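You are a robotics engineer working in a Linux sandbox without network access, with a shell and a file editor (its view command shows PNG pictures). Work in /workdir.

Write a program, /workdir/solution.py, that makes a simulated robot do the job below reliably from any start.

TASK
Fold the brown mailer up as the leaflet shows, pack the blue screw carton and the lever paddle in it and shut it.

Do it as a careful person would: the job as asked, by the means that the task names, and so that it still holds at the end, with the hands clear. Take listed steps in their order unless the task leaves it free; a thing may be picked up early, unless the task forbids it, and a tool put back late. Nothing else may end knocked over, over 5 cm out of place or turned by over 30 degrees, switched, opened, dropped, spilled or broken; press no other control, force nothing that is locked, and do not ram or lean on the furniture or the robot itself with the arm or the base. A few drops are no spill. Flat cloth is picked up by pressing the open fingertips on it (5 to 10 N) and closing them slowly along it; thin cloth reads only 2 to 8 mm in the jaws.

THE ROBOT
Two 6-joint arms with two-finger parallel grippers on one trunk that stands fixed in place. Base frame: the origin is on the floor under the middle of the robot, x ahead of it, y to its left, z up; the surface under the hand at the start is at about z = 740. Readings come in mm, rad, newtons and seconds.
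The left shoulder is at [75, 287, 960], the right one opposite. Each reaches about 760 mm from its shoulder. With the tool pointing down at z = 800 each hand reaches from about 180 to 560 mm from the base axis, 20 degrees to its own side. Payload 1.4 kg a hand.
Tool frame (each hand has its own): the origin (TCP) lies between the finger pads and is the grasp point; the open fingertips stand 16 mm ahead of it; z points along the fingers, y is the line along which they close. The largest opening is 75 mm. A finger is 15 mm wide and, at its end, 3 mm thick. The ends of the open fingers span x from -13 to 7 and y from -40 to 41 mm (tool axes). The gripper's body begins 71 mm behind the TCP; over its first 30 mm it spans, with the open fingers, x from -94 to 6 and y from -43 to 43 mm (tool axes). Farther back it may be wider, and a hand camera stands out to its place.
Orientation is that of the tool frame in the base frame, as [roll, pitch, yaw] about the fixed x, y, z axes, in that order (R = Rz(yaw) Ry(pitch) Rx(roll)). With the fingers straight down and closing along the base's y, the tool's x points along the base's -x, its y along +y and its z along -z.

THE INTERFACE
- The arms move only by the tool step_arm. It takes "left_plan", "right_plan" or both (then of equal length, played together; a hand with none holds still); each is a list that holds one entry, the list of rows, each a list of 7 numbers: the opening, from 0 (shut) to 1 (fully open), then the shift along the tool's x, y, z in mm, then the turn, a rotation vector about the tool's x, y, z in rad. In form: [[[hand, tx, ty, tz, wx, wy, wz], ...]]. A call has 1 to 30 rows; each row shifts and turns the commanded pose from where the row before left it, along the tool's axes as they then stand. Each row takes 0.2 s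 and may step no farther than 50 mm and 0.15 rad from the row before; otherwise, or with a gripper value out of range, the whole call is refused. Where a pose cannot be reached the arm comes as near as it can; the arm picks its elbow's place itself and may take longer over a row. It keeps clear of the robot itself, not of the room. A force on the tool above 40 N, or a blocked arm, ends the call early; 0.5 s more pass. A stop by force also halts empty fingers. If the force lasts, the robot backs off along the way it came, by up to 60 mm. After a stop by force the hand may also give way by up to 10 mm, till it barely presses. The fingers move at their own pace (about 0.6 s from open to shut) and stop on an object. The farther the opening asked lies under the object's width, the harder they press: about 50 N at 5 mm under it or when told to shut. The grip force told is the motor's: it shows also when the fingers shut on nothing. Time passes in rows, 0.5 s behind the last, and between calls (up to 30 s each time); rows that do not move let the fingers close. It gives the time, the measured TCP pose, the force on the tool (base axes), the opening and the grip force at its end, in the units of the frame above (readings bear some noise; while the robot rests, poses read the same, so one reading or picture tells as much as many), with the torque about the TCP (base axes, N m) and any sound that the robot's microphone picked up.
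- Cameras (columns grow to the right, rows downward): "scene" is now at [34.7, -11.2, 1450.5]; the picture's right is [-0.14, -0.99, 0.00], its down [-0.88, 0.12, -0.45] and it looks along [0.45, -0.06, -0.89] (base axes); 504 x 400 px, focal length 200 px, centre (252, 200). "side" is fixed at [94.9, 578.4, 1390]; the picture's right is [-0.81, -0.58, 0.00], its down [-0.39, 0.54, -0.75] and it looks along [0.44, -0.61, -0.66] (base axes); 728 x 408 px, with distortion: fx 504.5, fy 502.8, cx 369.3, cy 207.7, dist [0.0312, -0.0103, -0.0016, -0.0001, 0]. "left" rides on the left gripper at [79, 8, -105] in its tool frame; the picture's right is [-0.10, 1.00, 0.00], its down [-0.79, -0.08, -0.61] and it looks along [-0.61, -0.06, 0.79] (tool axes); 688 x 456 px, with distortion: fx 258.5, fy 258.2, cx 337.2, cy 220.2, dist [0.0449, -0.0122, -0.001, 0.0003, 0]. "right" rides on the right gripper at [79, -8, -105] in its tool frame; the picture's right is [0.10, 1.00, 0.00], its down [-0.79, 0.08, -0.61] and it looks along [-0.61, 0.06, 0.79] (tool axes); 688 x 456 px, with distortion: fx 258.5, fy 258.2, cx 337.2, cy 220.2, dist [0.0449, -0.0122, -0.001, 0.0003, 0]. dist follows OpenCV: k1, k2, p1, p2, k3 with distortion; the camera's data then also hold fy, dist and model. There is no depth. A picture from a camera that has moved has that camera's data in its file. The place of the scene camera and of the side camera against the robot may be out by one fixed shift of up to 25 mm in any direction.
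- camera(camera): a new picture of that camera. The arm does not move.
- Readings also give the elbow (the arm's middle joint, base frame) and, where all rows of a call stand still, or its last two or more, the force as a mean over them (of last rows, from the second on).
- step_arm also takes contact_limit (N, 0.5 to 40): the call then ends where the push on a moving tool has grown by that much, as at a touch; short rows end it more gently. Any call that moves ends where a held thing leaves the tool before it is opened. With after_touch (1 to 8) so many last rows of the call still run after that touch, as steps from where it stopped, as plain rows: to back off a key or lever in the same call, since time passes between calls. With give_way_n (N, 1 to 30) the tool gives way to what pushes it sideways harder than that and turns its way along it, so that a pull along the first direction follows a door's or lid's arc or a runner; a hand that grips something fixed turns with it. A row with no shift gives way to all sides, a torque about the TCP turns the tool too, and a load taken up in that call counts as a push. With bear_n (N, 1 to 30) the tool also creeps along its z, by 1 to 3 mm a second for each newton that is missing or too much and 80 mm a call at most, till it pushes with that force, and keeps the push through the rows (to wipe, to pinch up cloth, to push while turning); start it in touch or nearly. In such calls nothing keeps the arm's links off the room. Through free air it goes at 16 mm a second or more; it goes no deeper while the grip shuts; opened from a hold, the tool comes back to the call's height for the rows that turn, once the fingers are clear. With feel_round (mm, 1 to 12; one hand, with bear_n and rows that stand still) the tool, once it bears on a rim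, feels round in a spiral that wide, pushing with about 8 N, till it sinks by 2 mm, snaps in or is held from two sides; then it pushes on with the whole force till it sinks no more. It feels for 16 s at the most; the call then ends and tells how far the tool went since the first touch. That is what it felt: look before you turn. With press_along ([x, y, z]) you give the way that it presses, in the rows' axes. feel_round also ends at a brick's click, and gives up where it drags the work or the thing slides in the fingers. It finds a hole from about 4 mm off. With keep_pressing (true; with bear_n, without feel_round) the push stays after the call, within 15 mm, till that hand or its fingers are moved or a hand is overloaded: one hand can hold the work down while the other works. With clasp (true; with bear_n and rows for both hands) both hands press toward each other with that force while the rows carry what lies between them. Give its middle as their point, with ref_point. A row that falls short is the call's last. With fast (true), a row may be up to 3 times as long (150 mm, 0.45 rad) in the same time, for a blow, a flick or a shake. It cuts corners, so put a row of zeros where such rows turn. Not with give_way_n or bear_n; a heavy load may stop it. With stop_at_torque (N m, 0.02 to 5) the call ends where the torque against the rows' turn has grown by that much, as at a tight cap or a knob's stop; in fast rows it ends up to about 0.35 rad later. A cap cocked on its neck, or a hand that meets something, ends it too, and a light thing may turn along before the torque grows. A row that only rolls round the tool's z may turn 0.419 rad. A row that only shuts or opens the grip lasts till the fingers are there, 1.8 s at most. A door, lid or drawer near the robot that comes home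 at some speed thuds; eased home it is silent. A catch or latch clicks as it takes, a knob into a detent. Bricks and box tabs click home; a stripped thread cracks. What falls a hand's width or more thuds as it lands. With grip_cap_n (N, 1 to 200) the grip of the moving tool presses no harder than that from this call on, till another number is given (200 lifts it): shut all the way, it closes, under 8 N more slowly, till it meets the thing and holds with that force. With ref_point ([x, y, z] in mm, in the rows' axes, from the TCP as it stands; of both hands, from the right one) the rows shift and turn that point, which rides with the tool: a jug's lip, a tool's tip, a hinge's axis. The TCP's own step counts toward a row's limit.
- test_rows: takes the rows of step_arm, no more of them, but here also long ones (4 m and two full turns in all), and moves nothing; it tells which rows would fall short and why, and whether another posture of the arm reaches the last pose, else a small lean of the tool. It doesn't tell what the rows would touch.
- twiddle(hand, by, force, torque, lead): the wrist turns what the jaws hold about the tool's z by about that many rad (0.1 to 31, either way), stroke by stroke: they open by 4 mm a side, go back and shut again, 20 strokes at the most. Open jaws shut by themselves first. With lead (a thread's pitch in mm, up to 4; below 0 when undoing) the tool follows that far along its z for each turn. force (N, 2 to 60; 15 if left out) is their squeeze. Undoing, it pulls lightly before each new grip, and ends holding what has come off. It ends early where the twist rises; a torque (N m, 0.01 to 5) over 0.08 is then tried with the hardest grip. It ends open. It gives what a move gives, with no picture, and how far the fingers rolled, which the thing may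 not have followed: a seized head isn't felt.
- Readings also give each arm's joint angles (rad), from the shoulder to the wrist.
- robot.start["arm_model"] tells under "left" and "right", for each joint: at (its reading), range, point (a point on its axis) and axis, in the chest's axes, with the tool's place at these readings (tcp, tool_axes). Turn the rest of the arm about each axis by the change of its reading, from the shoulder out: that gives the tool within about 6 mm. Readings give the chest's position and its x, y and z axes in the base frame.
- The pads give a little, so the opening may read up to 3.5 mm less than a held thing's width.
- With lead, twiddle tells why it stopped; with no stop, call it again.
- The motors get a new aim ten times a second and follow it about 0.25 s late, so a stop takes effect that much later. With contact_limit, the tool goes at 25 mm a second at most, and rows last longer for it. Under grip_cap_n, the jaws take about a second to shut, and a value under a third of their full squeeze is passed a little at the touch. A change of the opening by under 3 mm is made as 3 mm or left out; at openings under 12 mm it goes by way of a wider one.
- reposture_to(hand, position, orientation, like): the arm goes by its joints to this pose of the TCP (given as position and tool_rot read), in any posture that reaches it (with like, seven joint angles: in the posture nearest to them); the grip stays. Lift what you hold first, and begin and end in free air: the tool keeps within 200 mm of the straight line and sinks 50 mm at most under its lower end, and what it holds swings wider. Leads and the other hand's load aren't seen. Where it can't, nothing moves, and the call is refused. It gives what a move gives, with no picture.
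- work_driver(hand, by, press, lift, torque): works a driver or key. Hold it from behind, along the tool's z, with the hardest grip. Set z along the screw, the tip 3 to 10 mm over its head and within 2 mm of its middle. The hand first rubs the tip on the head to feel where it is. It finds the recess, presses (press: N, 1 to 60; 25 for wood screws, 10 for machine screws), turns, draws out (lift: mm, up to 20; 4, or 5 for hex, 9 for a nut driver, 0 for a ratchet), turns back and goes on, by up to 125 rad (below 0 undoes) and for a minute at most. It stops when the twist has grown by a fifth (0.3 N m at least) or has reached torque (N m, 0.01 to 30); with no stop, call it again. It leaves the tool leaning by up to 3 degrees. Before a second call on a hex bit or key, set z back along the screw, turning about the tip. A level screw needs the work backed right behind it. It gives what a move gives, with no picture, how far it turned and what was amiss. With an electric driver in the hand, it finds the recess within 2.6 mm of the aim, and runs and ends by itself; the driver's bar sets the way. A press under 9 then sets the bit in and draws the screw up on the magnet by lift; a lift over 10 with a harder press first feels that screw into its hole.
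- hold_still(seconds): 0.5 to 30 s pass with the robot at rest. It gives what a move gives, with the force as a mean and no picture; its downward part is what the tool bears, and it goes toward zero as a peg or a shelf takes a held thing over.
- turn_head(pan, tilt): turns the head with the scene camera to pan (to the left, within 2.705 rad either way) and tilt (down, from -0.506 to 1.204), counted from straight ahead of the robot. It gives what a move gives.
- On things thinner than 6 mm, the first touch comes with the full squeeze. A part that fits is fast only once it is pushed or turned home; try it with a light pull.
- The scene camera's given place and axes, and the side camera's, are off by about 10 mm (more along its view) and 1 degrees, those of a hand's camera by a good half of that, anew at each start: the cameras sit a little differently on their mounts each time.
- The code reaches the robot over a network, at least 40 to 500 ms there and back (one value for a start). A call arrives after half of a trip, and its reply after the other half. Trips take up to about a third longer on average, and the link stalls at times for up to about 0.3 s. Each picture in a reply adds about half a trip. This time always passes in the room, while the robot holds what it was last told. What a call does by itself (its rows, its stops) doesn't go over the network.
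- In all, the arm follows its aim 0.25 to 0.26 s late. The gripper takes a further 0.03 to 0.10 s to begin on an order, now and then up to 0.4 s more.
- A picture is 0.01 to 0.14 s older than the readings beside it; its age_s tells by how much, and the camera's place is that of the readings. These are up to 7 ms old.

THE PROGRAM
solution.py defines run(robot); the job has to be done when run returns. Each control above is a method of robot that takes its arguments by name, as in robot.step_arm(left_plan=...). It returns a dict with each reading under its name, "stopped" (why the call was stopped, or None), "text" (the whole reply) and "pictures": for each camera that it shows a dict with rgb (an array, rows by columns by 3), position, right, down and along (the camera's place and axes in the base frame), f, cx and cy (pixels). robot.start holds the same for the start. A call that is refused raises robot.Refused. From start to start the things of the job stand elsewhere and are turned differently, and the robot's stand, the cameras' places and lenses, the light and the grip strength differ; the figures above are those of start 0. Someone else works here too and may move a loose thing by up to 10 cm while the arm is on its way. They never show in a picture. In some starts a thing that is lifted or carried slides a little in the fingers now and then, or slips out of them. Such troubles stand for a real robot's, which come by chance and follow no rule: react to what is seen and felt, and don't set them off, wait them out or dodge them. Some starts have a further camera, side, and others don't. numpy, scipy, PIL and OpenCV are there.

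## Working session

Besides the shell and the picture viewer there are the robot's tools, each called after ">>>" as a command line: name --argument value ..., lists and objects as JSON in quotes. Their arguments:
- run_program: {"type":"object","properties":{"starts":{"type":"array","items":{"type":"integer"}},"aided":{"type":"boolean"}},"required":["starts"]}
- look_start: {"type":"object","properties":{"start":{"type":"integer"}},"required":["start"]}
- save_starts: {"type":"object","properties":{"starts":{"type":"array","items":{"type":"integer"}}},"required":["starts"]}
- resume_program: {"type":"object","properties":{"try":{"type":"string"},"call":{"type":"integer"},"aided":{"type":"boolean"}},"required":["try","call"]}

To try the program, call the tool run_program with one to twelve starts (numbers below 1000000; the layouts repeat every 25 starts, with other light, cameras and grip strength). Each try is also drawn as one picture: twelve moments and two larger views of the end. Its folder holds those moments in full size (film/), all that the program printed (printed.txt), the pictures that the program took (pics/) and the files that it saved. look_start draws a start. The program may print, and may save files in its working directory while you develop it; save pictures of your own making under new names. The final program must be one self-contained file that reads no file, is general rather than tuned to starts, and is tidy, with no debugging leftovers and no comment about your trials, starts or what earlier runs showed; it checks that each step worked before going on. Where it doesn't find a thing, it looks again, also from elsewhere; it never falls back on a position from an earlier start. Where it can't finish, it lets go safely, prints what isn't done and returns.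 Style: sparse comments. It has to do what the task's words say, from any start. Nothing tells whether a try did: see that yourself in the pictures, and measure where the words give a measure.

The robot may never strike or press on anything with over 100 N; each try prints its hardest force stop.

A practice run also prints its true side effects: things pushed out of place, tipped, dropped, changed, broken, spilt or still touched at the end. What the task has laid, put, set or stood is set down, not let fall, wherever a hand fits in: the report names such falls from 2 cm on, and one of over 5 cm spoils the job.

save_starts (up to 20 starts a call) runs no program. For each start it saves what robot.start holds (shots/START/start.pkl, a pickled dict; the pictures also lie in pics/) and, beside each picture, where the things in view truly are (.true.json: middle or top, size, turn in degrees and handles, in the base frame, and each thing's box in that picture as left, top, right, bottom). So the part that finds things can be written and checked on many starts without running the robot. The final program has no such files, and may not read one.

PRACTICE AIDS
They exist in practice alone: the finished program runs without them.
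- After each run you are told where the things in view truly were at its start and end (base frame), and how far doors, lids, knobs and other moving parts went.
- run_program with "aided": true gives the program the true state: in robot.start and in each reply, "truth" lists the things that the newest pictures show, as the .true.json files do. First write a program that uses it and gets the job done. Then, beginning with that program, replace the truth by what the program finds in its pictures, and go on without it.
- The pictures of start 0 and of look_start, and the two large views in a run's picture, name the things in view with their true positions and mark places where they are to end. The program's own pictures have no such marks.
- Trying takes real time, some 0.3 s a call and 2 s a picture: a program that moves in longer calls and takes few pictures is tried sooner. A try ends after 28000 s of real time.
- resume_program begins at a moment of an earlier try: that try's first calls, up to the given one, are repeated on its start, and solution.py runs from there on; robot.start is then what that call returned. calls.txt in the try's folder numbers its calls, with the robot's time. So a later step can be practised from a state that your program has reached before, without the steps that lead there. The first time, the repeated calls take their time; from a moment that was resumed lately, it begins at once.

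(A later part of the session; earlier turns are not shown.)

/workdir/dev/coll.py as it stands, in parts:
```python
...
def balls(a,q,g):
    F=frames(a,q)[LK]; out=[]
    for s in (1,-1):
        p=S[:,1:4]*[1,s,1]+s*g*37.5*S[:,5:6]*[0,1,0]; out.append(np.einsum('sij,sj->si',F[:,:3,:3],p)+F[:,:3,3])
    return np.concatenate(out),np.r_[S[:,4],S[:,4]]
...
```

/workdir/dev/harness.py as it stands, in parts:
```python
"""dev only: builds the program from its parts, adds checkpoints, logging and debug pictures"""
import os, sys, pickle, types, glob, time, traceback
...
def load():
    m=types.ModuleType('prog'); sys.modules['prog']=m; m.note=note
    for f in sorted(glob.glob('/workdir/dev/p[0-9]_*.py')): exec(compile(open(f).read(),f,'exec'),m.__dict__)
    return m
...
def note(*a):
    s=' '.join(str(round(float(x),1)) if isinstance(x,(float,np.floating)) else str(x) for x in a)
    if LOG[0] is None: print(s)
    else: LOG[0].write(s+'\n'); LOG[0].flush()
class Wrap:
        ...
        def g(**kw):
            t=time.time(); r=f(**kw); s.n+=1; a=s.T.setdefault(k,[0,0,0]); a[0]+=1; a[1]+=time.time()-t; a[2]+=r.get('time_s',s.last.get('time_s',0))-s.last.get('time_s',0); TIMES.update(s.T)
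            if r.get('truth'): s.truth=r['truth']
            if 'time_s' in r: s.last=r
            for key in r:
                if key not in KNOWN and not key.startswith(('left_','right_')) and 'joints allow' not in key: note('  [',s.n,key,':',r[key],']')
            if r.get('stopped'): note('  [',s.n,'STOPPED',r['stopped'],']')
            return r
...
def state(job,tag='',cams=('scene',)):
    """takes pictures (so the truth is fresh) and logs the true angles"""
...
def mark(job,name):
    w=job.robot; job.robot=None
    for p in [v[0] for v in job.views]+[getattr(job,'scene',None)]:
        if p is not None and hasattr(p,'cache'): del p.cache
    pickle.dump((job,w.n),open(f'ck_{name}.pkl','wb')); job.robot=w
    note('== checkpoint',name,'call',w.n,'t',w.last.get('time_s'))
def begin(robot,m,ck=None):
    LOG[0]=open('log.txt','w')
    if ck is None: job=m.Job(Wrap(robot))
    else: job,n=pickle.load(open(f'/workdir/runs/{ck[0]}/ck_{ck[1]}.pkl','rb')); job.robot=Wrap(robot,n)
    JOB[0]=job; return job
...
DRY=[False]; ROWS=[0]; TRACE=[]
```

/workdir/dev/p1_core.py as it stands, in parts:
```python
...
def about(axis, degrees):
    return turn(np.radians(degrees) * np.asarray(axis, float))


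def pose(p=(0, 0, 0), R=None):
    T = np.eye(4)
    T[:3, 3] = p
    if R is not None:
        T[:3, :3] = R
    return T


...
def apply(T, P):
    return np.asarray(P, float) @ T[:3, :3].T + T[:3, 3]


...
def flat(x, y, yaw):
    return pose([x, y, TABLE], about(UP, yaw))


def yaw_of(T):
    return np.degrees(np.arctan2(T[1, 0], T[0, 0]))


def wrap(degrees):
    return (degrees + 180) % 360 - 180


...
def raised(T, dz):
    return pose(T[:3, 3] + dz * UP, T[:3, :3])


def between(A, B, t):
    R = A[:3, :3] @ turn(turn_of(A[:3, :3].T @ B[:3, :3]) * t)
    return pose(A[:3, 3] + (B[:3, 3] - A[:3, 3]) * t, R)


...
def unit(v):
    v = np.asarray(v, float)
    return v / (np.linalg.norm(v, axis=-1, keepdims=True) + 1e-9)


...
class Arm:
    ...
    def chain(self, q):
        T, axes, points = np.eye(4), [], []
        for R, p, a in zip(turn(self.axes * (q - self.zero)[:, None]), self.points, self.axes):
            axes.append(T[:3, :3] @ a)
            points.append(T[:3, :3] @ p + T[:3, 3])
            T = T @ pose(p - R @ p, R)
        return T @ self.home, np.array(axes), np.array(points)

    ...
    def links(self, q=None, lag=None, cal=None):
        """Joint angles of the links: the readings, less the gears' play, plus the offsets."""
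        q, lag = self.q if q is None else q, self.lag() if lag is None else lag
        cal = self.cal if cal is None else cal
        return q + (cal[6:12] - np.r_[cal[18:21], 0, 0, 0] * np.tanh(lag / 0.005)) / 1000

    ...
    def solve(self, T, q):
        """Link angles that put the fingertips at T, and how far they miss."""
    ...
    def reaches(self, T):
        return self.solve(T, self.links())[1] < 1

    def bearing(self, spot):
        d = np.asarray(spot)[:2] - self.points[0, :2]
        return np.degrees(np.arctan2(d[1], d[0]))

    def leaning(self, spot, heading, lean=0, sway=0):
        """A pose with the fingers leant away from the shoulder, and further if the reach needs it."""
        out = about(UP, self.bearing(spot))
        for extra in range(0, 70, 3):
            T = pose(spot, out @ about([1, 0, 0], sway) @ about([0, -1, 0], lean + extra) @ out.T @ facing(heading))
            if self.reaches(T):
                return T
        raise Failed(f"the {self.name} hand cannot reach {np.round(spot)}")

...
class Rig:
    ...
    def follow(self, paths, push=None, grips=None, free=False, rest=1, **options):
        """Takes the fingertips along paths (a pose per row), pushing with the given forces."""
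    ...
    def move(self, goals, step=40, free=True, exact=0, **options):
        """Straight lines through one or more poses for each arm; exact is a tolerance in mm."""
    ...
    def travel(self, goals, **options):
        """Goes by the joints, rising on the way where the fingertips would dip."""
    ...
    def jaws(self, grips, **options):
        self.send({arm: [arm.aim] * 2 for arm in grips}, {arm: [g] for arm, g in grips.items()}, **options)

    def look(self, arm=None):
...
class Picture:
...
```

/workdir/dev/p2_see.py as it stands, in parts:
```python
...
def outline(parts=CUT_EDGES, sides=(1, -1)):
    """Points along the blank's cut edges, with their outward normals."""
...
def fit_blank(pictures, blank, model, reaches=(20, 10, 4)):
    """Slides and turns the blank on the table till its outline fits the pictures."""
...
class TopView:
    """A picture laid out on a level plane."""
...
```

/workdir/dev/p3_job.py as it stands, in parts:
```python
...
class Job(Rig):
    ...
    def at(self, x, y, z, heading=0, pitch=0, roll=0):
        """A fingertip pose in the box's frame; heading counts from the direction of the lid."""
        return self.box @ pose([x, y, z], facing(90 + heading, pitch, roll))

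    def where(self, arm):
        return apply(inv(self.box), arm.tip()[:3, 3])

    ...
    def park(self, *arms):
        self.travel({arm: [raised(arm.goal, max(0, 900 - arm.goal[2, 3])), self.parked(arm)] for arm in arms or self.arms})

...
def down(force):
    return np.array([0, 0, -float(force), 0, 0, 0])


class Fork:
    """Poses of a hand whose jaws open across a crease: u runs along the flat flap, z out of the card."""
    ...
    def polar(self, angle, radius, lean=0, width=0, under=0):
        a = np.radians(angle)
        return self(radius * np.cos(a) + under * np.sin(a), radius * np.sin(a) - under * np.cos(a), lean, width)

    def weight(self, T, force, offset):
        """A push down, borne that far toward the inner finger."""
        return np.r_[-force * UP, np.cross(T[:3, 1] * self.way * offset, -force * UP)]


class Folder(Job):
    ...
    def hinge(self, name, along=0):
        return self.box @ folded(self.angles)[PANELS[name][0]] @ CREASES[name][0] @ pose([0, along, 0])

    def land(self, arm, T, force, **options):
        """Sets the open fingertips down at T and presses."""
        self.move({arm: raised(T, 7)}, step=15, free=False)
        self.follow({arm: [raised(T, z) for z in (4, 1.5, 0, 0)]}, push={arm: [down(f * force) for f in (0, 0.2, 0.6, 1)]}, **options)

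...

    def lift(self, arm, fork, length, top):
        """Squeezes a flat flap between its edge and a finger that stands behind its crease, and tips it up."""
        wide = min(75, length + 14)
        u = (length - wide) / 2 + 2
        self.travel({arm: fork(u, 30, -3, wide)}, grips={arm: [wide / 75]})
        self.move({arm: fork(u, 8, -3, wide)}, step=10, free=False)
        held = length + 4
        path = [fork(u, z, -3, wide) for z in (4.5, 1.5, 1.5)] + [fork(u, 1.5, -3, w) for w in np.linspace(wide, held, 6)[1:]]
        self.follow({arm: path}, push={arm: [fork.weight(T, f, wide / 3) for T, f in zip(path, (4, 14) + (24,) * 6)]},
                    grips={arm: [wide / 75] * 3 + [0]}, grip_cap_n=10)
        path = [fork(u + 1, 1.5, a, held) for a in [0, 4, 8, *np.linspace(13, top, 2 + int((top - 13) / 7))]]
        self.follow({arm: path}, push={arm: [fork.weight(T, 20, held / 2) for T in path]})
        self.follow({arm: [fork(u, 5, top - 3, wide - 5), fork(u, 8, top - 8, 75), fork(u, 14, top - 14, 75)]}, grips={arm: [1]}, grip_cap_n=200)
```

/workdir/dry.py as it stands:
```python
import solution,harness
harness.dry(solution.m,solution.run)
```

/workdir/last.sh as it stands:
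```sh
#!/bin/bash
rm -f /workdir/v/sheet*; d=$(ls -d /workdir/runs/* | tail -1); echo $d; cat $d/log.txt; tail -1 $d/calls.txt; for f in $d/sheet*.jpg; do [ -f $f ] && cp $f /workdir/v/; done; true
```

>>> resume_program --try "009_start8" --call 41 --aided true

```text
start 8: the program ran to its end; ended at 119 s after 17 calls; force stops 1, the hardest at 40 N; side effects: none; picture: runs/027_start8/film.png
truly, at the start (base frame, mm): brown mailer middle [426.0, -13.0, 741.0], turned -79.0 degrees; blue screw carton middle [332.0, 430.0, 750.0], turned -137.0 degrees; brown mailer inside top [430.0, -12.0, 743.0], turned -79.0 degrees; lever paddle middle [528.0, -310.0, 748.0], turned -148.0 degrees; brown mailer left inner wall middle [388.0, 180.0, 741.0], turned to 0.0 degrees (shut 90.0, open 0.0); brown mailer right front ear middle [361.0, -143.0, 741.0], turned to -0.0 degrees (shut 90.0, open 0.0); brown mailer left wall top middle [395.0, 146.0, 741.0], turned to 0.0 degrees (shut 90.0, open 0.0); brown mailer left outer wall middle [402.0, 111.0, 741.0], turned to -0.0 degrees (shut 90.0, open 0.0); brown mailer front wall middle [339.0, -30.0, 741.0], turned to 0.0 degrees (shut 90.0, open 0.0); brown mailer left front ear middle [318.0, 83.0, 741.0], turned to -0.0 degrees (shut 90.0, open 0.0); brown mailer right outer wall middle [450.0, -137.0, 741.0], turned to -0.0 degrees (shut 90.0, open 0.0); brown mailer right wall top middle [456.0, -172.0, 741.0], turned to 0.0 degrees (shut 90.0, open 0.0); brown mailer left back ear middle [490.0, 116.0, 741.0], turned to 0.0 degrees (shut 90.0, open 0.0); brown mailer right inner wall middle [463.0, -207.0, 741.0], turned to 0.0 degrees (shut 90.0, open 0.0); brown mailer right back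 ear middle [534.0, -109.0, 741.0], turned to 0.0 degrees (shut 90.0, open 0.0); brown mailer back wall middle [513.0, 4.0, 741.0], turned to -0.0 degrees (shut 90.0, open 0.0)
truly, at the end (base frame, mm): brown mailer middle [410.0, 5.0, 742.0], turned -75.0 degrees; blue screw carton middle [332.0, 430.0, 750.0], turned -137.0 degrees; brown mailer inside top [414.0, 6.0, 743.0], turned -75.0 degrees; lever paddle middle [528.0, -310.0, 748.0], turned -148.0 degrees; brown mailer lid middle [581.0, 50.0, 741.0], turned to 0.0 degrees (shut 90.0, open 0.0); brown mailer back wall middle [497.0, 27.0, 742.0], turned to -0.0 degrees (shut 90.0, open 0.0); brown mailer right lid wing middle [608.0, -53.0, 742.0], turned to 0.0 degrees (shut 90.0, open 0.0); brown mailer tuck flap middle [662.0, 71.0, 742.0], turned to 0.0 degrees (shut 90.0, open 0.0); brown mailer right back ear middle [524.0, -84.0, 742.0], turned to 0.0 degrees (shut 90.0, open 0.0); brown mailer left lid wing middle [554.0, 152.0, 742.0], turned to 0.0 degrees (shut 90.0, open 0.0); brown mailer left inner wall middle [360.0, 195.0, 742.0], turned to 0.0 degrees (shut 90.0, open 0.0); brown mailer left back ear middle [466.0, 138.0, 742.0], turned to 0.0 degrees (shut 90.0, open 0.0); brown mailer left wall top middle [369.0, 161.0, 742.0], turned to 0.0 degrees (shut 90.0, open 0.0); brown mailer right outer wall middle [442.0, -117.0, 742.0], turned to 0.0 degrees (shut 90.0, open 0.0); brown mailer left outer wall middle [378.0, 127.0, 742.0], turned to 0.0 degrees (shut 90.0, open 0.0); brown mailer right inner wall middle [460.0, -186.0, 742.0], turned to 0.0 degrees (shut 90.0, open 0.0)
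truly, parts that move: brown mailer left inner wall turns from 90 (shut) to 0 (open) degrees: 0 at the start, 0 to 0 on the way, 0 at the end; brown mailer right front ear turns from 90 (shut) to 0 (open) degrees: -0 at the start, -0 to -0 on the way, 0 at the end; brown mailer left wall top turns from 90 (shut) to 0 (open) degrees: 0 at the start, 0 to 0 on the way, 0 at the end; brown mailer left outer wall turns from 90 (shut) to 0 (open) degrees: -0 at the start, -0 to -0 on the way, 0 at the end; brown mailer front wall turns from 90 (shut) to 0 (open) degrees: 0 at the start, 0 to 0 on the way, 0 at the end; brown mailer left front ear turns from 90 (shut) to 0 (open) degrees: -0 at the start, -0 to -0 on the way, 0 at the end; brown mailer right outer wall turns from 90 (shut) to 0 (open) degrees: -0 at the start, -0 to -0 on the way, 0 at the end; brown mailer right wall top turns from 90 (shut) to 0 (open) degrees: 0 at the start, 0 to 0 on the way, 0 at the end
```

```bash
cd /workdir; ./last.sh
```

```text
/workdir/runs/027_start8
#47 dragged | box [410.0, -12.0, 742.0] -78.0 0 | 
    L [-126.   386.   213.4] 75.0 R [ 3.7  0.1 49.6] 75.0 box [400.7  30.3] -0.1
fit 39
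#49 seen | box [410.0, -12.0, 742.0] -78.0 0 | 
    L [-111.5  407.9  213.4] 75.0 R [-46.    7.4 135.9] 75.0 box [453.1  32.7] 9.5
== checkpoint dragged call 49 t 92.4
#56 lifted | box [410.0, -12.0, 742.0] -78.0 0 | 
    L [ -1.5 257.2  37.8] 75.0 R [-241.1 -420.8  207.3] 75.0 box [453.1  32.7] 9.5
  [ 58 stops so far : 1, the hardest at 40 N ]
  [ 58 stopped in row 20 (right hand) : the force on the tool passed its limit at 40 N (the readings are from after the stop); the commanded pose is now the measured one ]
  [ 58 STOPPED stopped in row 20 (right hand): the force on the tool passed its limit at 40 N (the readings are from after the stop); the commanded pose is now the measured one ]
Traceback (most recent call last):
  File "/workdir/dev/harness.py", line 67, in run
    try: f(robot)
         ~^^^^^^^
  File "solution.py", line 19, in run
    j.travel({R:raised(hold,30)}); j.land(R,hold,15)
    ~~~~~~~~^^^^^^^^^^^^^^^^^^^^^
  File "/workdir/dev/p1_core.py", line 310, in travel
    self.follow(paths, free=True, **options)
    ~~~~~~~~~~~^^^^^^^^^^^^^^^^^^^^^^^^^^^^^
  File "/workdir/dev/p1_core.py", line 270, in follow
    self.send(aims, grips, **options)
    ~~~~~~~~~^^^^^^^^^^^^^^^^^^^^^^^^
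  File "/workdir/dev/p1_core.py", line 252, in send
    raise Failed(f"a move was cut short: {trouble} {reply.get(trouble, '')}")
prog.Failed: a move was cut short: stopped in row 20 (right hand): the force on the tool passed its limit at 40 N (the readings are from after the stop); the commanded pose is now the measured one 

== checkpoint end call 58 t 119.1
real s 60.7 {'step_arm': array([14., 57., 44.]), 'camera': array([3., 3., 0.])}
58 119.1 s step_arm
```

View /workdir/runs/027_start8/film.png

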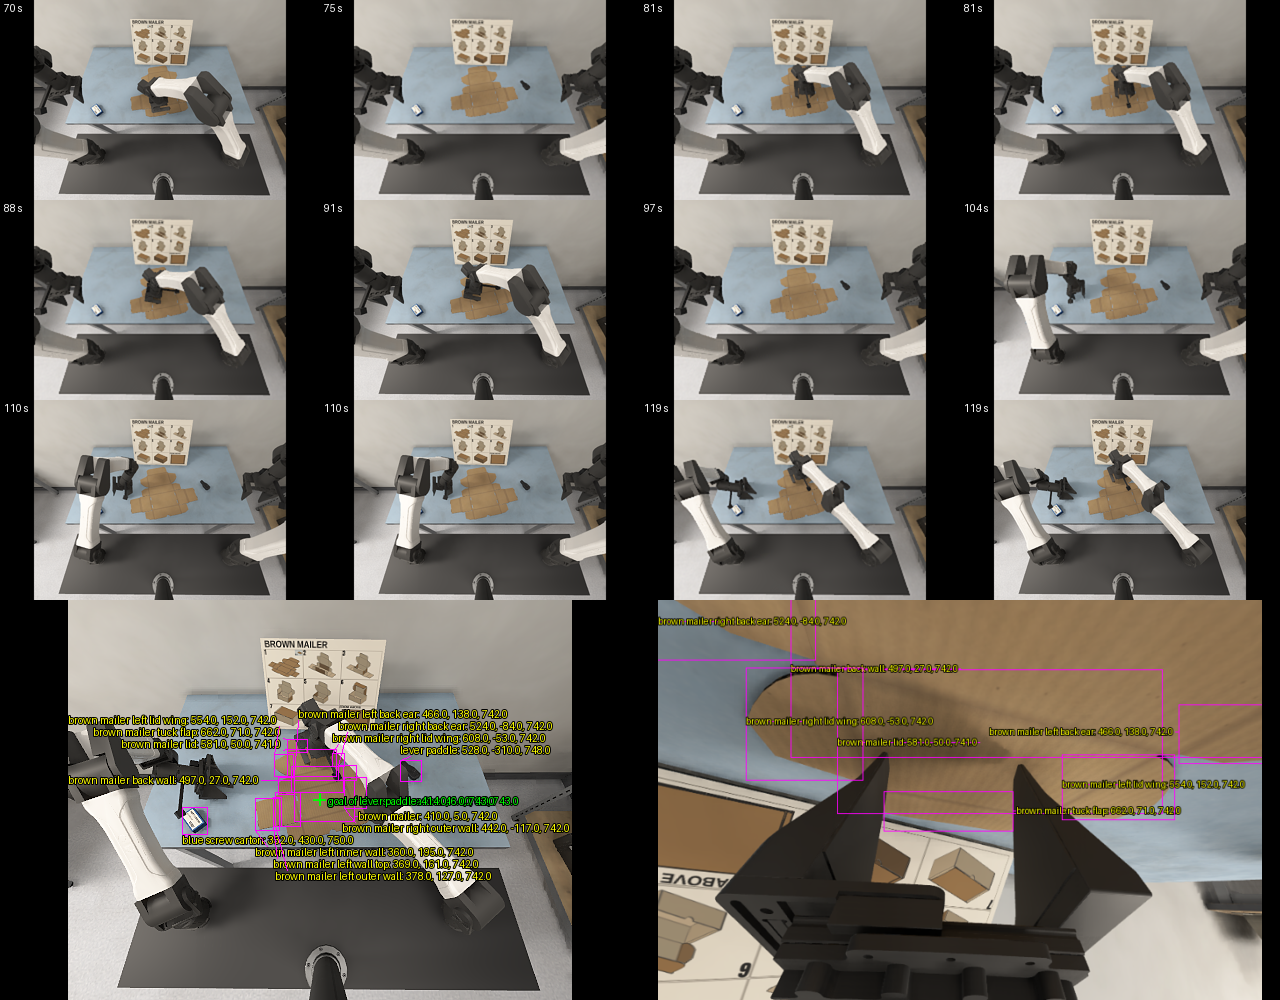

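```bash
cd /workdir; python - <<'EOF'
import sys; sys.path.insert(0,'/workdir/dev')
from harness import *
m=load()
j,_=pickle.load(open('/workdir/runs/027_start8/ck_end.pkl','rb'))
print(j.right.tip(), j.right.q, j.left.tip()[:3,3])
T,ax,pt=j.right.chain(j.right.q); print(pt)
EOF
```

```text
[[ -0.8  -0.4   0.5 576.4]
 [ -0.4   0.9   0.2  35.8]
 [ -0.5  -0.   -0.9 772.3]
 [  0.    0.    0.    1. ]] [0.6 1.3 0.5 0.8 1.7 0.2] [409.4 313.2 781.2]
[[  59.9 -300.1  919.1]
 [  76.2 -288.6  960. ]
 [ 286.1 -141.  1022.4]
 [ 492.3    4.1 1023.4]
 [ 552.7   46.6  983.6]
 [ 544.2   34.9  932.6]]
```

```bash
cd /workdir
python - <<'EOF'
s=open('dev/p3_job.py').read()
i=s.index('    def land(self'); k=s.index('    def lift(self')
s=s[:i]+'''    def approach(self, goals, height=70, **options):
        """Travels to well above the poses and comes down to just over them."""
        self.travel({arm: raised(T, height) for arm, T in goals.items()}, **options)
        self.move({arm: raised(T, 7) for arm, T in goals.items()}, step=18, free=False)

    def land(self, goals, force, **options):
        self.follow({arm: [raised(T, z) for z in (4, 1.5, 0, 0)] for arm, T in goals.items()},
                    push={arm: [down(f * force) for f in (0, 0.2, 0.6, 1)] for arm in goals}, **options)

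    def rise(self, *arms, height=70):
        self.follow({arm: [raised(arm.tip(), z) for z in (0, 4, 15, 40, height)] for arm in arms})

    def drag(self, spots, goal, force=8):
        """Slides the mailer to goal under fingertips that press on it at these spots."""
        distance, angle = gap(self.box, goal)
        count = 2 + int(max(distance / 14, angle / 0.07))
        paths, push = {}, {}
        for arm, spot in spots.items():
            points = np.array([apply(between(self.box, goal, k / count), [*spot, CARD]) for k in range(count + 1)])
            paths[arm] = [arm.leaning(p, arm.bearing(p), 25) for p in points]
            push[arm] = force * (0.4 * unit(np.diff(points, axis=0)) - UP)
        self.approach({arm: path[0] for arm, path in paths.items()}, grips={arm: [0] for arm in spots})
        self.land({arm: path[0] for arm, path in paths.items()}, force)
        before = np.array([arm.tip()[:3, 3] for arm in spots])
        self.follow({arm: path[1:] for arm, path in paths.items()}, push=push, rest=2)
        after = np.array([arm.tip()[:3, 3] for arm in spots])
        (a, b), (c, d) = (before[-1] - before[0])[:2], (after[-1] - after[0])[:2]
        moved = pose(after.mean(0), about(UP, np.degrees(np.arctan2(a * d - b * c, a * c + b * d)))) @ pose(-before.mean(0)) @ self.box
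        self.box = flat(moved[0, 3], moved[1, 3], yaw_of(moved))
        self.rise(*spots)

'''+s[k:]
s=s.replace('''        self.travel({arm: fork(u, 30, -3, wide)}, grips={arm: [wide / 75]})
        self.move({arm: fork(u, 8, -3, wide)}, step=10, free=False)
''','''        self.approach({arm: fork(u, 1.5, -3, wide)}, grips={arm: [wide / 75]})
''')
open('dev/p3_job.py','w').write(s)
EOF
cat > solution.py <<'EOF'
import sys; sys.path.insert(0,'/workdir/dev')
from harness import *
m=load(); globals().update({k:v for k,v in m.__dict__.items() if k[0]!='_'})
@guard
def run(robot):
    j=begin(robot,m,('009_start8','cal')); j.__class__=Folder; L,R=j.left,j.right
    def rep(t,cams=()): 
        T=state(j,t,cams); note('    L',j.where(L),L.opening,'R',j.where(R),R.opening,'box',j.box[:2,3],yaw_of(j.box))
    j.drag({R:(20,-30),L:(-30,190)},flat(385,20,0)); rep('dragged',('scene',))
    j.move({R:raised(R.goal,60),L:raised(L.goal,60)},grips={R:[1],L:[1]})
    if not DRY[0]:
        j.box,n=fit_blank([j.look(R),j.look(L)],j.box,outline(),(40,20,10,4)); note('fit',n); rep('seen')
        if n<100 or abs(yaw_of(j.box))>20: return
    j.park(R)
    mark(j,'dragged')
    hold=j.at(125,0,3,-75,30)
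    F=Fork(L,j.hinge('tuck'))
    j.lift(L,F,58.4,48); rep('lifted',('scene',))
    j.move({L:[F(75,40,0,-75),F(70,8,-55,-75)]},step=15,free=False)
    j.approach({R:hold}); j.land({R:hold},15)
    rep('ready',('left',))
    mark(j,'ready')
    j.follow({L:[F(u,z,-55,-75) for u,z in ((66,4),(60,2),(54,2),(48,2),(42,2),(38,3))]}); rep('under',('left',))
    j.follow({L:[F(u,z,-55,-75) for u,z in ((36,8),(33,14),(30,20))]}); rep('up',('left','scene'))
EOF
python dry.py | grep -E '!!|Error|Failed|robot s'
```

```text
    raise Failed(f"the {self.name} hand cannot reach {np.round(T[:3, 3])}")
prog.Failed: the left hand cannot reach [593.  49. 782.]
 robot s 3.6
```

```bash
cd /workdir; python - <<'EOF'
s=open('dev/p1_core.py').read()
s=s.replace("def leaning(self, spot, heading, lean=0, sway=0):","def leaning(self, spot, heading, lean=0, sway=0, room=0):").replace("            if self.reaches(T):\n                return T","            if self.reaches(T) and self.reaches(raised(T, room)):\n                return T")
open('dev/p1_core.py','w').write(s)
s=open('dev/p3_job.py').read()
s=s.replace("arm.leaning(p, arm.bearing(p), 25)","arm.leaning(p, arm.bearing(p), 25, room=80)")
open('dev/p3_job.py','w').write(s)
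EOF
cat > chk.sh <<'EOF'
#!/bin/bash
cd /workdir; python dry.py 2>&1 | grep -E '!!|Error|Failed|robot s|solution.py' | cut -c1-220
EOF
chmod +x chk.sh; ./chk.sh
```

```text
 robot s 45.0
```

>>> resume_program --try "009_start8" --call 41 --aided true

```text
start 8: the program ran to its end; ended at 94 s after 9 calls; force stops 0; side effects: none; picture: runs/028_start8/film.png
truly, at the start (base frame, mm): brown mailer middle [426.0, -13.0, 741.0], turned -79.0 degrees; blue screw carton middle [332.0, 430.0, 750.0], turned -137.0 degrees; brown mailer inside top [430.0, -12.0, 743.0], turned -79.0 degrees; lever paddle middle [528.0, -310.0, 748.0], turned -148.0 degrees; brown mailer left inner wall middle [388.0, 180.0, 741.0], turned to 0.0 degrees (shut 90.0, open 0.0); brown mailer right front ear middle [361.0, -143.0, 741.0], turned to -0.0 degrees (shut 90.0, open 0.0); brown mailer left wall top middle [395.0, 146.0, 741.0], turned to 0.0 degrees (shut 90.0, open 0.0); brown mailer left outer wall middle [402.0, 111.0, 741.0], turned to -0.0 degrees (shut 90.0, open 0.0); brown mailer front wall middle [339.0, -30.0, 741.0], turned to 0.0 degrees (shut 90.0, open 0.0); brown mailer left front ear middle [318.0, 83.0, 741.0], turned to -0.0 degrees (shut 90.0, open 0.0); brown mailer right outer wall middle [450.0, -137.0, 741.0], turned to -0.0 degrees (shut 90.0, open 0.0); brown mailer right wall top middle [456.0, -172.0, 741.0], turned to 0.0 degrees (shut 90.0, open 0.0); brown mailer left back ear middle [490.0, 116.0, 741.0], turned to 0.0 degrees (shut 90.0, open 0.0); brown mailer right inner wall middle [463.0, -207.0, 741.0], turned to 0.0 degrees (shut 90.0, open 0.0); brown mailer right back ear middle [534.0, -109.0, 741.0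], turned to 0.0 degrees (shut 90.0, open 0.0); brown mailer back wall middle [513.0, 4.0, 741.0], turned to -0.0 degrees (shut 90.0, open 0.0)
truly, at the end (base frame, mm): brown mailer middle [428.0, 23.0, 742.0], turned -55.0 degrees; blue screw carton middle [332.0, 430.0, 750.0], turned -137.0 degrees; brown mailer inside top [431.0, 25.0, 743.0], turned -55.0 degrees; lever paddle middle [528.0, -310.0, 748.0], turned -148.0 degrees; brown mailer left inner wall middle [315.0, 184.0, 742.0], turned to -0.0 degrees (shut 90.0, open 0.0); brown mailer left wall top middle [335.0, 156.0, 742.0], turned to -0.0 degrees (shut 90.0, open 0.0); brown mailer front wall middle [355.0, -28.0, 742.0], turned to 0.0 degrees (shut 90.0, open 0.0); brown mailer left back ear middle [433.0, 167.0, 742.0], turned to 0.0 degrees (shut 90.0, open 0.0); brown mailer left outer wall middle [355.0, 126.0, 742.0], turned to 0.0 degrees (shut 90.0, open 0.0); brown mailer right outer wall middle [500.0, -80.0, 742.0], turned to 0.0 degrees (shut 90.0, open 0.0); brown mailer right front ear middle [422.0, -122.0, 742.0], turned to 0.0 degrees (shut 90.0, open 0.0); brown mailer back wall middle [501.0, 74.0, 742.0], turned to 0.0 degrees (shut 90.0, open 0.0); brown mailer left lid wing middle [511.0, 211.0, 742.0], turned to 0.0 degrees (shut 90.0, open 0.0); brown mailer right wall top middle [521.0, -110.0, 742.0], turned to -0.0 degrees (shut 90.0, open 0.0); brown mailer right back ear middle [565.0, -21.0, 742.0], turned to 0.1 degrees (shut 90.0, open 0.0); brown mailer left front ear middle [290.0, 67.0, 742.0], turned to 0.0 degrees (shut 90.0, open 0.0)
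truly, parts that move: brown mailer left inner wall turns from 90 (shut) to 0 (open) degrees: 0 at the start, 0 to 0 on the way, -0 at the end; brown mailer right front ear turns from 90 (shut) to 0 (open) degrees: -0 at the start, -0 to -0 on the way, 0 at the end; brown mailer left wall top turns from 90 (shut) to 0 (open) degrees: 0 at the start, 0 to 0 on the way, -0 at the end; brown mailer left outer wall turns from 90 (shut) to 0 (open) degrees: -0 at the start, -0 to -0 on the way, 0 at the end; brown mailer front wall turns from 90 (shut) to 0 (open) degrees: 0 at the start, 0 to 0 on the way, 0 at the end; brown mailer left front ear turns from 90 (shut) to 0 (open) degrees: -0 at the start, -0 to -0 on the way, 0 at the end; brown mailer right outer wall turns from 90 (shut) to 0 (open) degrees: -0 at the start, -0 to -0 on the way, 0 at the end; brown mailer right wall top turns from 90 (shut) to 0 (open) degrees: 0 at the start, 0 to 0 on the way, -0 at the end
```

```bash
cd /workdir; ./last.sh
```

```text
/workdir/runs/028_start8
#47 dragged | box [428.0, 23.0, 742.0] -55.0 0 | 
    L [-22.6 187.7  78.8] 0.0 R [ 24.8 -29.3  83.6] 0.0 box [389.9  20. ] -0.7
fit 43
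#50 seen | box [428.0, 23.0, 742.0] -55.0 0 | 
    L [-23.8 212.8 141.4] 74.9 R [  6.7  -9.9 142.8] 75.0 box [404.2  -1.6] 4.1
== checkpoint end call 50 t 93.3
real s 41.5 {'step_arm': array([ 6., 38., 18.]), 'camera': array([3., 3., 0.])}
50 94.1 s camera
```

```bash
cd /workdir
cat > dev/an10.py <<'EOF'
import sys,json,glob; sys.path.insert(0,'/workdir/dev')
from harness import *
import cv2
m=load(); globals().update({k:v for k,v in m.__dict__.items() if k[0]!='_'})
ims=[]
for s in range(25):
    st=pickle.load(open(f'/workdir/shots/{s}/start.pkl','rb')); T={}
    for f in glob.glob(f'/workdir/shots/{s}/pics/*.true.json'):
        d=json.load(open(f)); d=d if isinstance(d,list) else d.get('things',d.get('truth'))
        for t in d: T[t['name']]=t
    v=TopView(Picture(st['pictures']['scene']),x=(100,950),y=(-640,640),size=4.0)
    im=np.nan_to_num(v.rgb)[::-1,::-1].astype(np.uint8).copy(); cv2.putText(im,str(s),(4,18),0,0.6,(255,255,0),2); ims.append(im)
    b=T['brown mailer']; g=lambda n:(np.array(T[n]['centre'][:2]).astype(int),int(T[n]['yaw'])) if n in T else None
    print(s,np.array(b['centre'][:2]).astype(int),int(wrap(b['yaw']+90)),*g('blue screw carton'),*g('lever paddle'))
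cv2.imwrite('/workdir/v/tops.jpg',np.vstack([np.hstack(ims[i:i+5]) for i in range(0,25,5)])[:,:,::-1])
EOF
python dev/an10.py
```

```text
0 [409 -14] 30 [405 286] 154 [ 397 -335] -112
1 [423 -30] 19 [521 347] 57 [ 348 -388] -156
2 [ 396 -123] -14 [472 226] 32 [ 532 -405] -69
3 [449 -89] 11 [570 259] 81 [ 362 -327] 29
4 [449 -25] -43 [421 287] -122 [ 425 -332] -180
5 [333  52] 26 [319 394] 158 [ 400 -252] 44
6 [440 163] -129 [615 385] 148 [ 486 -238] 71
7 [ 423 -167] 65 [339 257] 139 [ 400 -535] 35
8 [426 -13] 11 [332 430] -137 [ 528 -310] -148
9 [405 -69] -92 [424 200] -14 [ 269 -423] -164
10 [544 -71] -134 [516 201] 173 [ 454 -538] -157
11 [441  53] 36 [494 451] -24 [ 436 -191] -34
12 [435  82] -13 [395 345] -47 [ 666 -160] -92
13 [447 -45] -55 [396 209] 31 [ 280 -260] -26
14 [422  19] -19 [329 334] 147 [ 480 -321] 10
15 [395  48] 34 [311 351] -17 [ 519 -405] 100
16 [402 -59] 26 [438 294] 100 [ 338 -378] 148
17 [357 -41] 39 [348 232] 166 [ 270 -320] 40
18 [464  69] 12 [563 434] 68 [ 475 -302] -13
19 [338 -75] 23 [257 211] -113 [ 513 -335] -167
20 [371  19] -31 [306 284] -162 [ 279 -282] 33
21 [ 474 -111] -8 [452 204] -177 [ 512 -486] -46
22 [ 512 -150] -119 [454 175] -38 [ 456 -500] 20
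23 [434  96] -40 [424 425] -148 [ 398 -224] -114
24 [ 446 -204] 54 [433 177] -47 [ 390 -438] -60
```

View /workdir/v/tops.jpg

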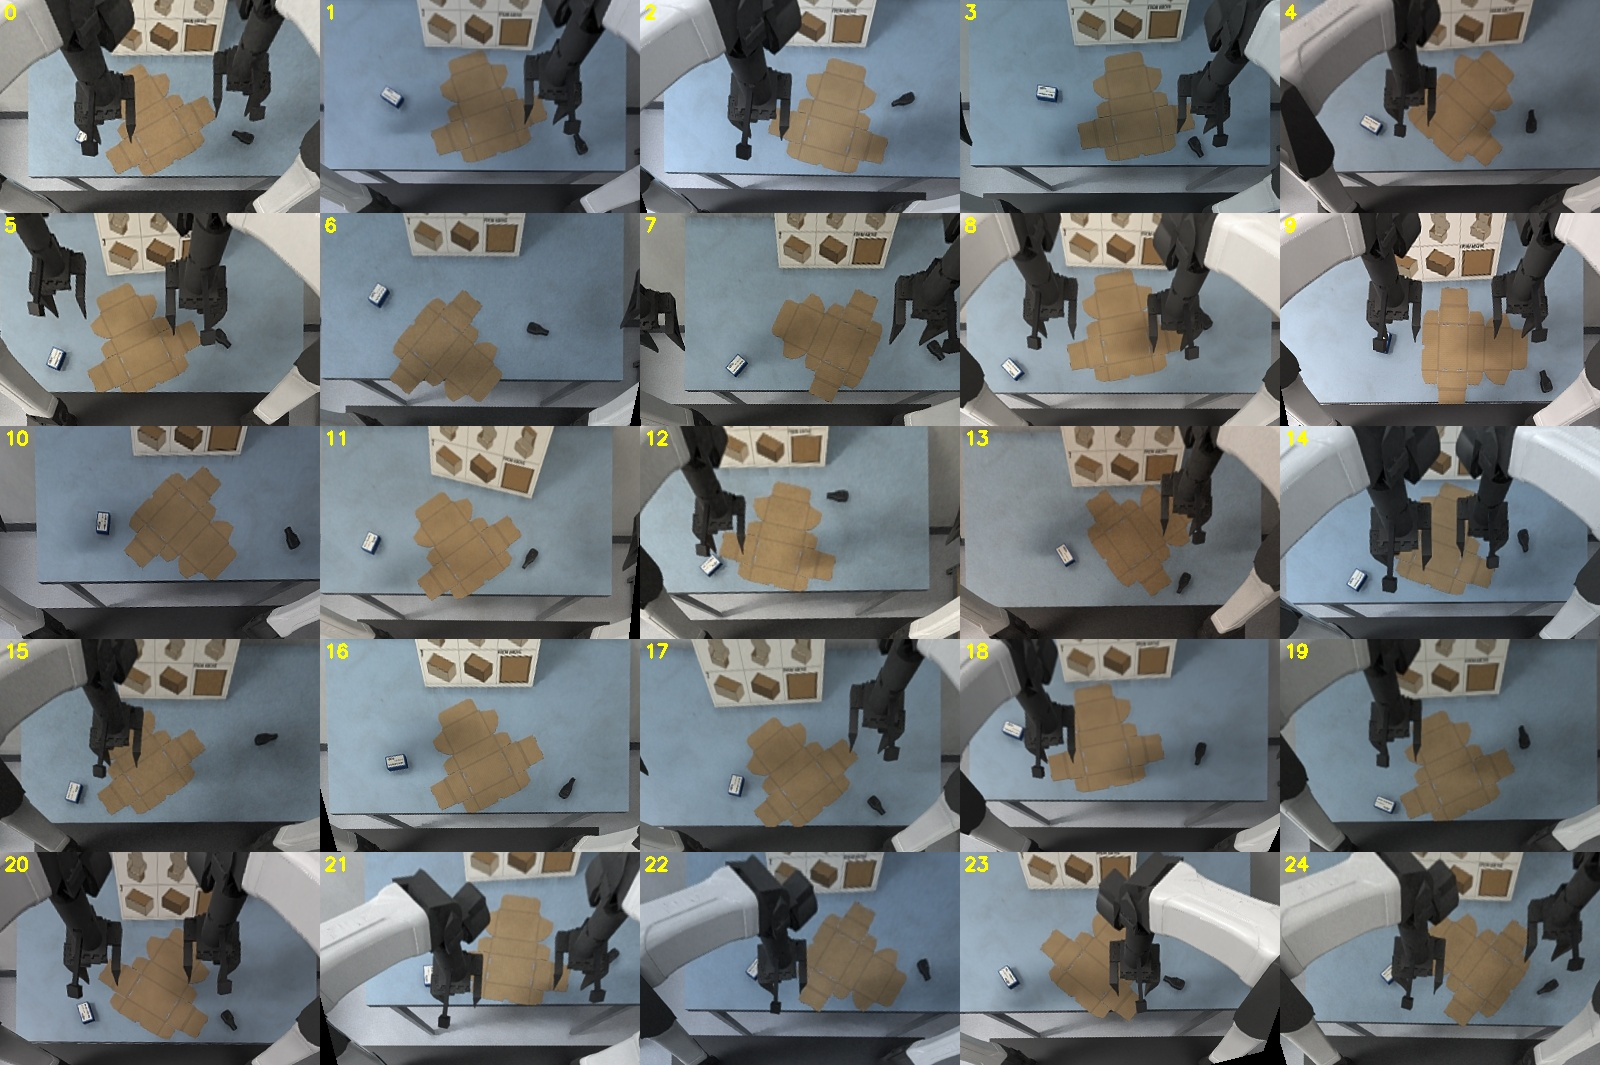

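```bash
cd /workdir; cat > dev/reach4.py <<'EOF'
import sys,json,glob; sys.path.insert(0,'/workdir/dev')
from harness import *
import coll
m=load(); globals().update({k:v for k,v in m.__dict__.items() if k[0]!='_'})
j,_=pickle.load(open('/workdir/runs/009_start8/ck_cal.pkl','rb')); j.__class__=Folder
for a in j.arms: a.cal=Arm.PRIOR.copy()
def ok(a,T,g):
    q,e=a.solve(T,a.links())
    if e>1: return False
    b,r=coll.balls(a,q,g); big=r>11
    d=np.stack([b[:,0]-170,np.abs(b[:,2]-850)-35],-1)
    return (b[big,2]-r[big]).min()>748 and (np.linalg.norm(np.maximum(d,0),axis=-1)-r).min()>10
for s in range(25):
    T={}
    for f in glob.glob(f'/workdir/shots/{s}/pics/*.true.json'):
        d=json.load(open(f)); d=d if isinstance(d,list) else d.get('things',d.get('truth'))
        for t in d: T[t['name']]=t
    b=T['brown mailer']; j.box=flat(*b['centre'][:2],b['yaw']); res={}
    for pitch in (0,15,30):
      for a in j.arms:
        for al in (-60,-25,25,60):
            F=Fork(a,j.hinge('front',al),pitch=pitch); top=-1
            if ok(a,F(-3,60,-3,75),1):
              for l in (-3,20,30,38,46,52):
                if not ok(a,F(-3,1.5,l,69),.9): break
                top=l
            res[pitch]=max(res.get(pitch,(-1,)),(top,a.name[0],al))
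    print(s,np.array(b['centre'][:2]).astype(int),int(wrap(b['yaw']+90)),res)
EOF
python dev/reach4.py
```

```text
0 [409 -14] 30 {0: (46, 'l', -60), 15: (52, 'l', 25), 30: (52, 'l', 60)}
1 [423 -30] 19 {0: (30, 'r', 60), 15: (52, 'l', -60), 30: (52, 'l', 60)}
2 [ 396 -123] -14 {0: (46, 'r', 60), 15: (52, 'r', 60), 30: (52, 'r', 60)}
3 [449 -89] 11 {0: (30, 'r', 60), 15: (30, 'r', 60), 30: (52, 'l', -60)}
4 [449 -25] -43 {0: (52, 'r', 60), 15: (52, 'r', 60), 30: (52, 'r', 60)}
5 [333  52] 26 {0: (52, 'l', 25), 15: (52, 'l', 60), 30: (52, 'l', 60)}
6 [440 163] -129 {0: (52, 'l', 60), 15: (52, 'l', 60), 30: (52, 'l', 60)}
7 [ 423 -167] 65 {0: (46, 'r', -60), 15: (52, 'r', -25), 30: (52, 'r', 60)}
8 [426 -13] 11 {0: (30, 'r', 60), 15: (38, 'l', -25), 30: (52, 'l', 25)}
9 [405 -69] -92 {0: (52, 'r', 60), 15: (52, 'r', 60), 30: (52, 'r', 60)}
10 [544 -71] -134 {0: (-1, 'r', 60), 15: (-1, 'r', 60), 30: (52, 'l', 60)}
11 [441  53] 36 {0: (46, 'l', -60), 15: (52, 'l', 25), 30: (52, 'l', 60)}
12 [435  82] -13 {0: (30, 'l', 25), 15: (38, 'r', 60), 30: (52, 'r', 60)}
13 [447 -45] -55 {0: (52, 'r', 60), 15: (52, 'r', 60), 30: (52, 'r', 60)}
14 [422  19] -19 {0: (38, 'r', 60), 15: (52, 'r', 60), 30: (52, 'r', 60)}
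15 [395  48] 34 {0: (52, 'l', -25), 15: (52, 'l', 60), 30: (52, 'l', 60)}
16 [402 -59] 26 {0: (38, 'l', -60), 15: (52, 'l', -25), 30: (52, 'l', 60)}
17 [357 -41] 39 {0: (52, 'l', -25), 15: (52, 'l', 60), 30: (52, 'l', 60)}
18 [464  69] 12 {0: (30, 'l', -25), 15: (38, 'l', -25), 30: (46, 'l', 60)}
19 [338 -75] 23 {0: (46, 'l', -25), 15: (52, 'l', 25), 30: (52, 'l', 60)}
20 [371  19] -31 {0: (52, 'r', 60), 15: (52, 'r', 60), 30: (52, 'r', 25)}
21 [ 474 -111] -8 {0: (30, 'r', 60), 15: (38, 'r', 60), 30: (38, 'r', 60)}
22 [ 512 -150] -119 {0: (-1, 'r', 60), 15: (52, 'r', 60), 30: (52, 'r', 60)}
23 [434  96] -40 {0: (30, 'l', 60), 15: (52, 'r', 60), 30: (52, 'r', 60)}
24 [ 446 -204] 54 {0: (38, 'r', -25), 15: (46, 'r', 25), 30: (52, 'r', 60)}
```

```bash
cd /workdir
python - <<'EOF'
s=open('dev/p3_job.py').read()
i=s.index('    def drag(self'); k=s.index('    def lift(self')
s=s[:i]+s[k:]
s+='''
    def pinch_up(self, arm, fork, length):
        """Shuts the jaws across a tipped-up flap, so that its edge climbs the outer finger till it stands."""
        wide = min(75, length + 8)
        self.move({arm: [fork(-5, 14, a, 75) for a in (15, 0)] + [fork(-5, 8, 0, wide)]}, step=12, free=False, grips={arm: [wide / 75]})
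        widths = [wide] * 3 + list(np.arange(wide - 4, 0, -4.5)) + [0, 0]
        path = [fork(-4, max(1.5, 4.5 - 2 * i), 0, max(w, CARD)) for i, w in enumerate(widths)]
        forces = np.minimum(np.minimum(4 + 7 * np.arange(len(widths)), 18), 2 + np.array(widths) / 2)
        self.follow({arm: path}, push={arm: [fork.weight(T, f, w / 2) for T, f, w in zip(path, forces, widths)]},
                    grips={arm: np.array(widths) / 75}, grip_cap_n=14)

    def carry(self, arm, fork, goal):
        """Slides the mailer to goal by the standing wall in the jaws."""
        grip = inv(self.box) @ fork(-CARD / 2, 4, 0, CARD)
        distance, angle = gap(self.box, goal)
        count = 2 + int(max(distance / 20, angle / 0.09))
        self.follow({arm: [raised(between(self.box, goal, k / count) @ grip, 5) for k in range(count + 1)] + [goal @ grip]}, rest=2)
        B = arm.tip() @ inv(grip)
        self.box = flat(B[0, 3], B[1, 3], yaw_of(B))
        self.jaws({arm: 0.8}, grip_cap_n=200)
        self.rise(arm, height=100)

    def hold(self, arm, x, y, heading, pitch, roll=0, z=CARD):
        T = self.at(x, y, z, heading, pitch, roll)
        self.approach({arm: T}, grips={arm: [0]}, grip_cap_n=10)
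        self.land({arm: T}, 22)
'''
open('dev/p3_job.py','w').write(s)
EOF
cat > solution.py <<'EOF'
import sys; sys.path.insert(0,'/workdir/dev')
from harness import *
m=load(); globals().update({k:v for k,v in m.__dict__.items() if k[0]!='_'})
@guard
def run(robot):
    j=begin(robot,m,('009_start8','cal')); j.__class__=Folder; L,R=j.left,j.right
    def rep(t,cams=()): 
        T=state(j,t,cams); note('    L',j.where(L),L.opening,'R',j.where(R),R.opening,'box',j.box[:2,3],yaw_of(j.box))
    F=Fork(L,j.hinge('front',-28),pitch=30)
    j.lift(L,F,65,50); rep('lifted',('scene',))
    j.pinch_up(L,F,60); rep('pinched',('left',))
    if L.opening>8 and not DRY[0]: return
    mark(j,'pinched')
    j.carry(L,F,flat(410,-30,0)); rep('carried',('scene',))
    j.travel({L:j.at(-60,190,130,-90,15)})
    if not DRY[0]:
        j.box,n=fit_blank([j.look(L)],j.box,outline(['side','back ear','lid']),(30,20,10,4)); note('fit',n); rep('seen')
        if n<60 or abs(yaw_of(j.box))>20: return
    mark(j,'p1')
    F=Fork(L,j.hinge('tuck',30),pitch=15)
    j.lift(L,F,58.4,48); rep('lifted',('scene',))
    j.move({L:[F(80,45,0,-75),F(75,10,-55,0)]},step=15,free=False,grips={L:[1]*8+[0]})
    j.hold(R,-152,0,-20,30,-20)
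    rep('ready',('left',))
    mark(j,'ready')
    B=Fork(L,j.hinge('back',30),pitch=15)
    j.move({L:[B(238,4,-55),B(222,4,-55),B(214,6,-55)]},step=7,free=False); rep('under',('left',))
    j.move({L:[B.polar(a,r,-55) for a,r in ((8,208),(20,200),(32,190))]},step=14,free=False); rep('up',('left','scene'))
    j.move({L:[B.polar(a,r,-55) for a,r in ((45,172),(58,145),(68,110),(75,75),(82,52))]},step=14,free=False); rep('90',('left','scene'))
    j.move({L:[B.polar(a,50,l,0,5) for a,l in ((100,-48),(120,-42),(140,-36),(155,-30),(168,-28))]},step=8,free=False); rep('flat',('left','scene'))
    j.move({L:[B.polar(a,50,l,0,5) for a,l in ((140,-36),(110,-45),(85,-52),(60,-55))]+[B(70,45,-55)]},step=12,free=False); rep('rel',('left','scene'))
EOF
./chk.sh
```

```text
  !! clearance arms/platform [315.5   1. ] ['run:23', 'hold:155', 'approach:109']
  !! clearance arms/platform [298.8  -3. ] ['run:23', 'hold:155', 'approach:110']
  !! clearance arms/platform [297.9 -34. ] ['run:23', 'hold:156', 'land:113']
  !! clearance arms/platform [314.8 -34. ] ['run:27']
  !! clearance arms/platform [257.7 -34. ] ['run:28']
  !! clearance arms/platform [122.4 -34. ] ['run:29']
  !! clearance arms/platform [ 63.5 -34. ] ['run:30']
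  !! clearance arms/platform [ 65. -34.] ['run:31']
 robot s 68.8
```

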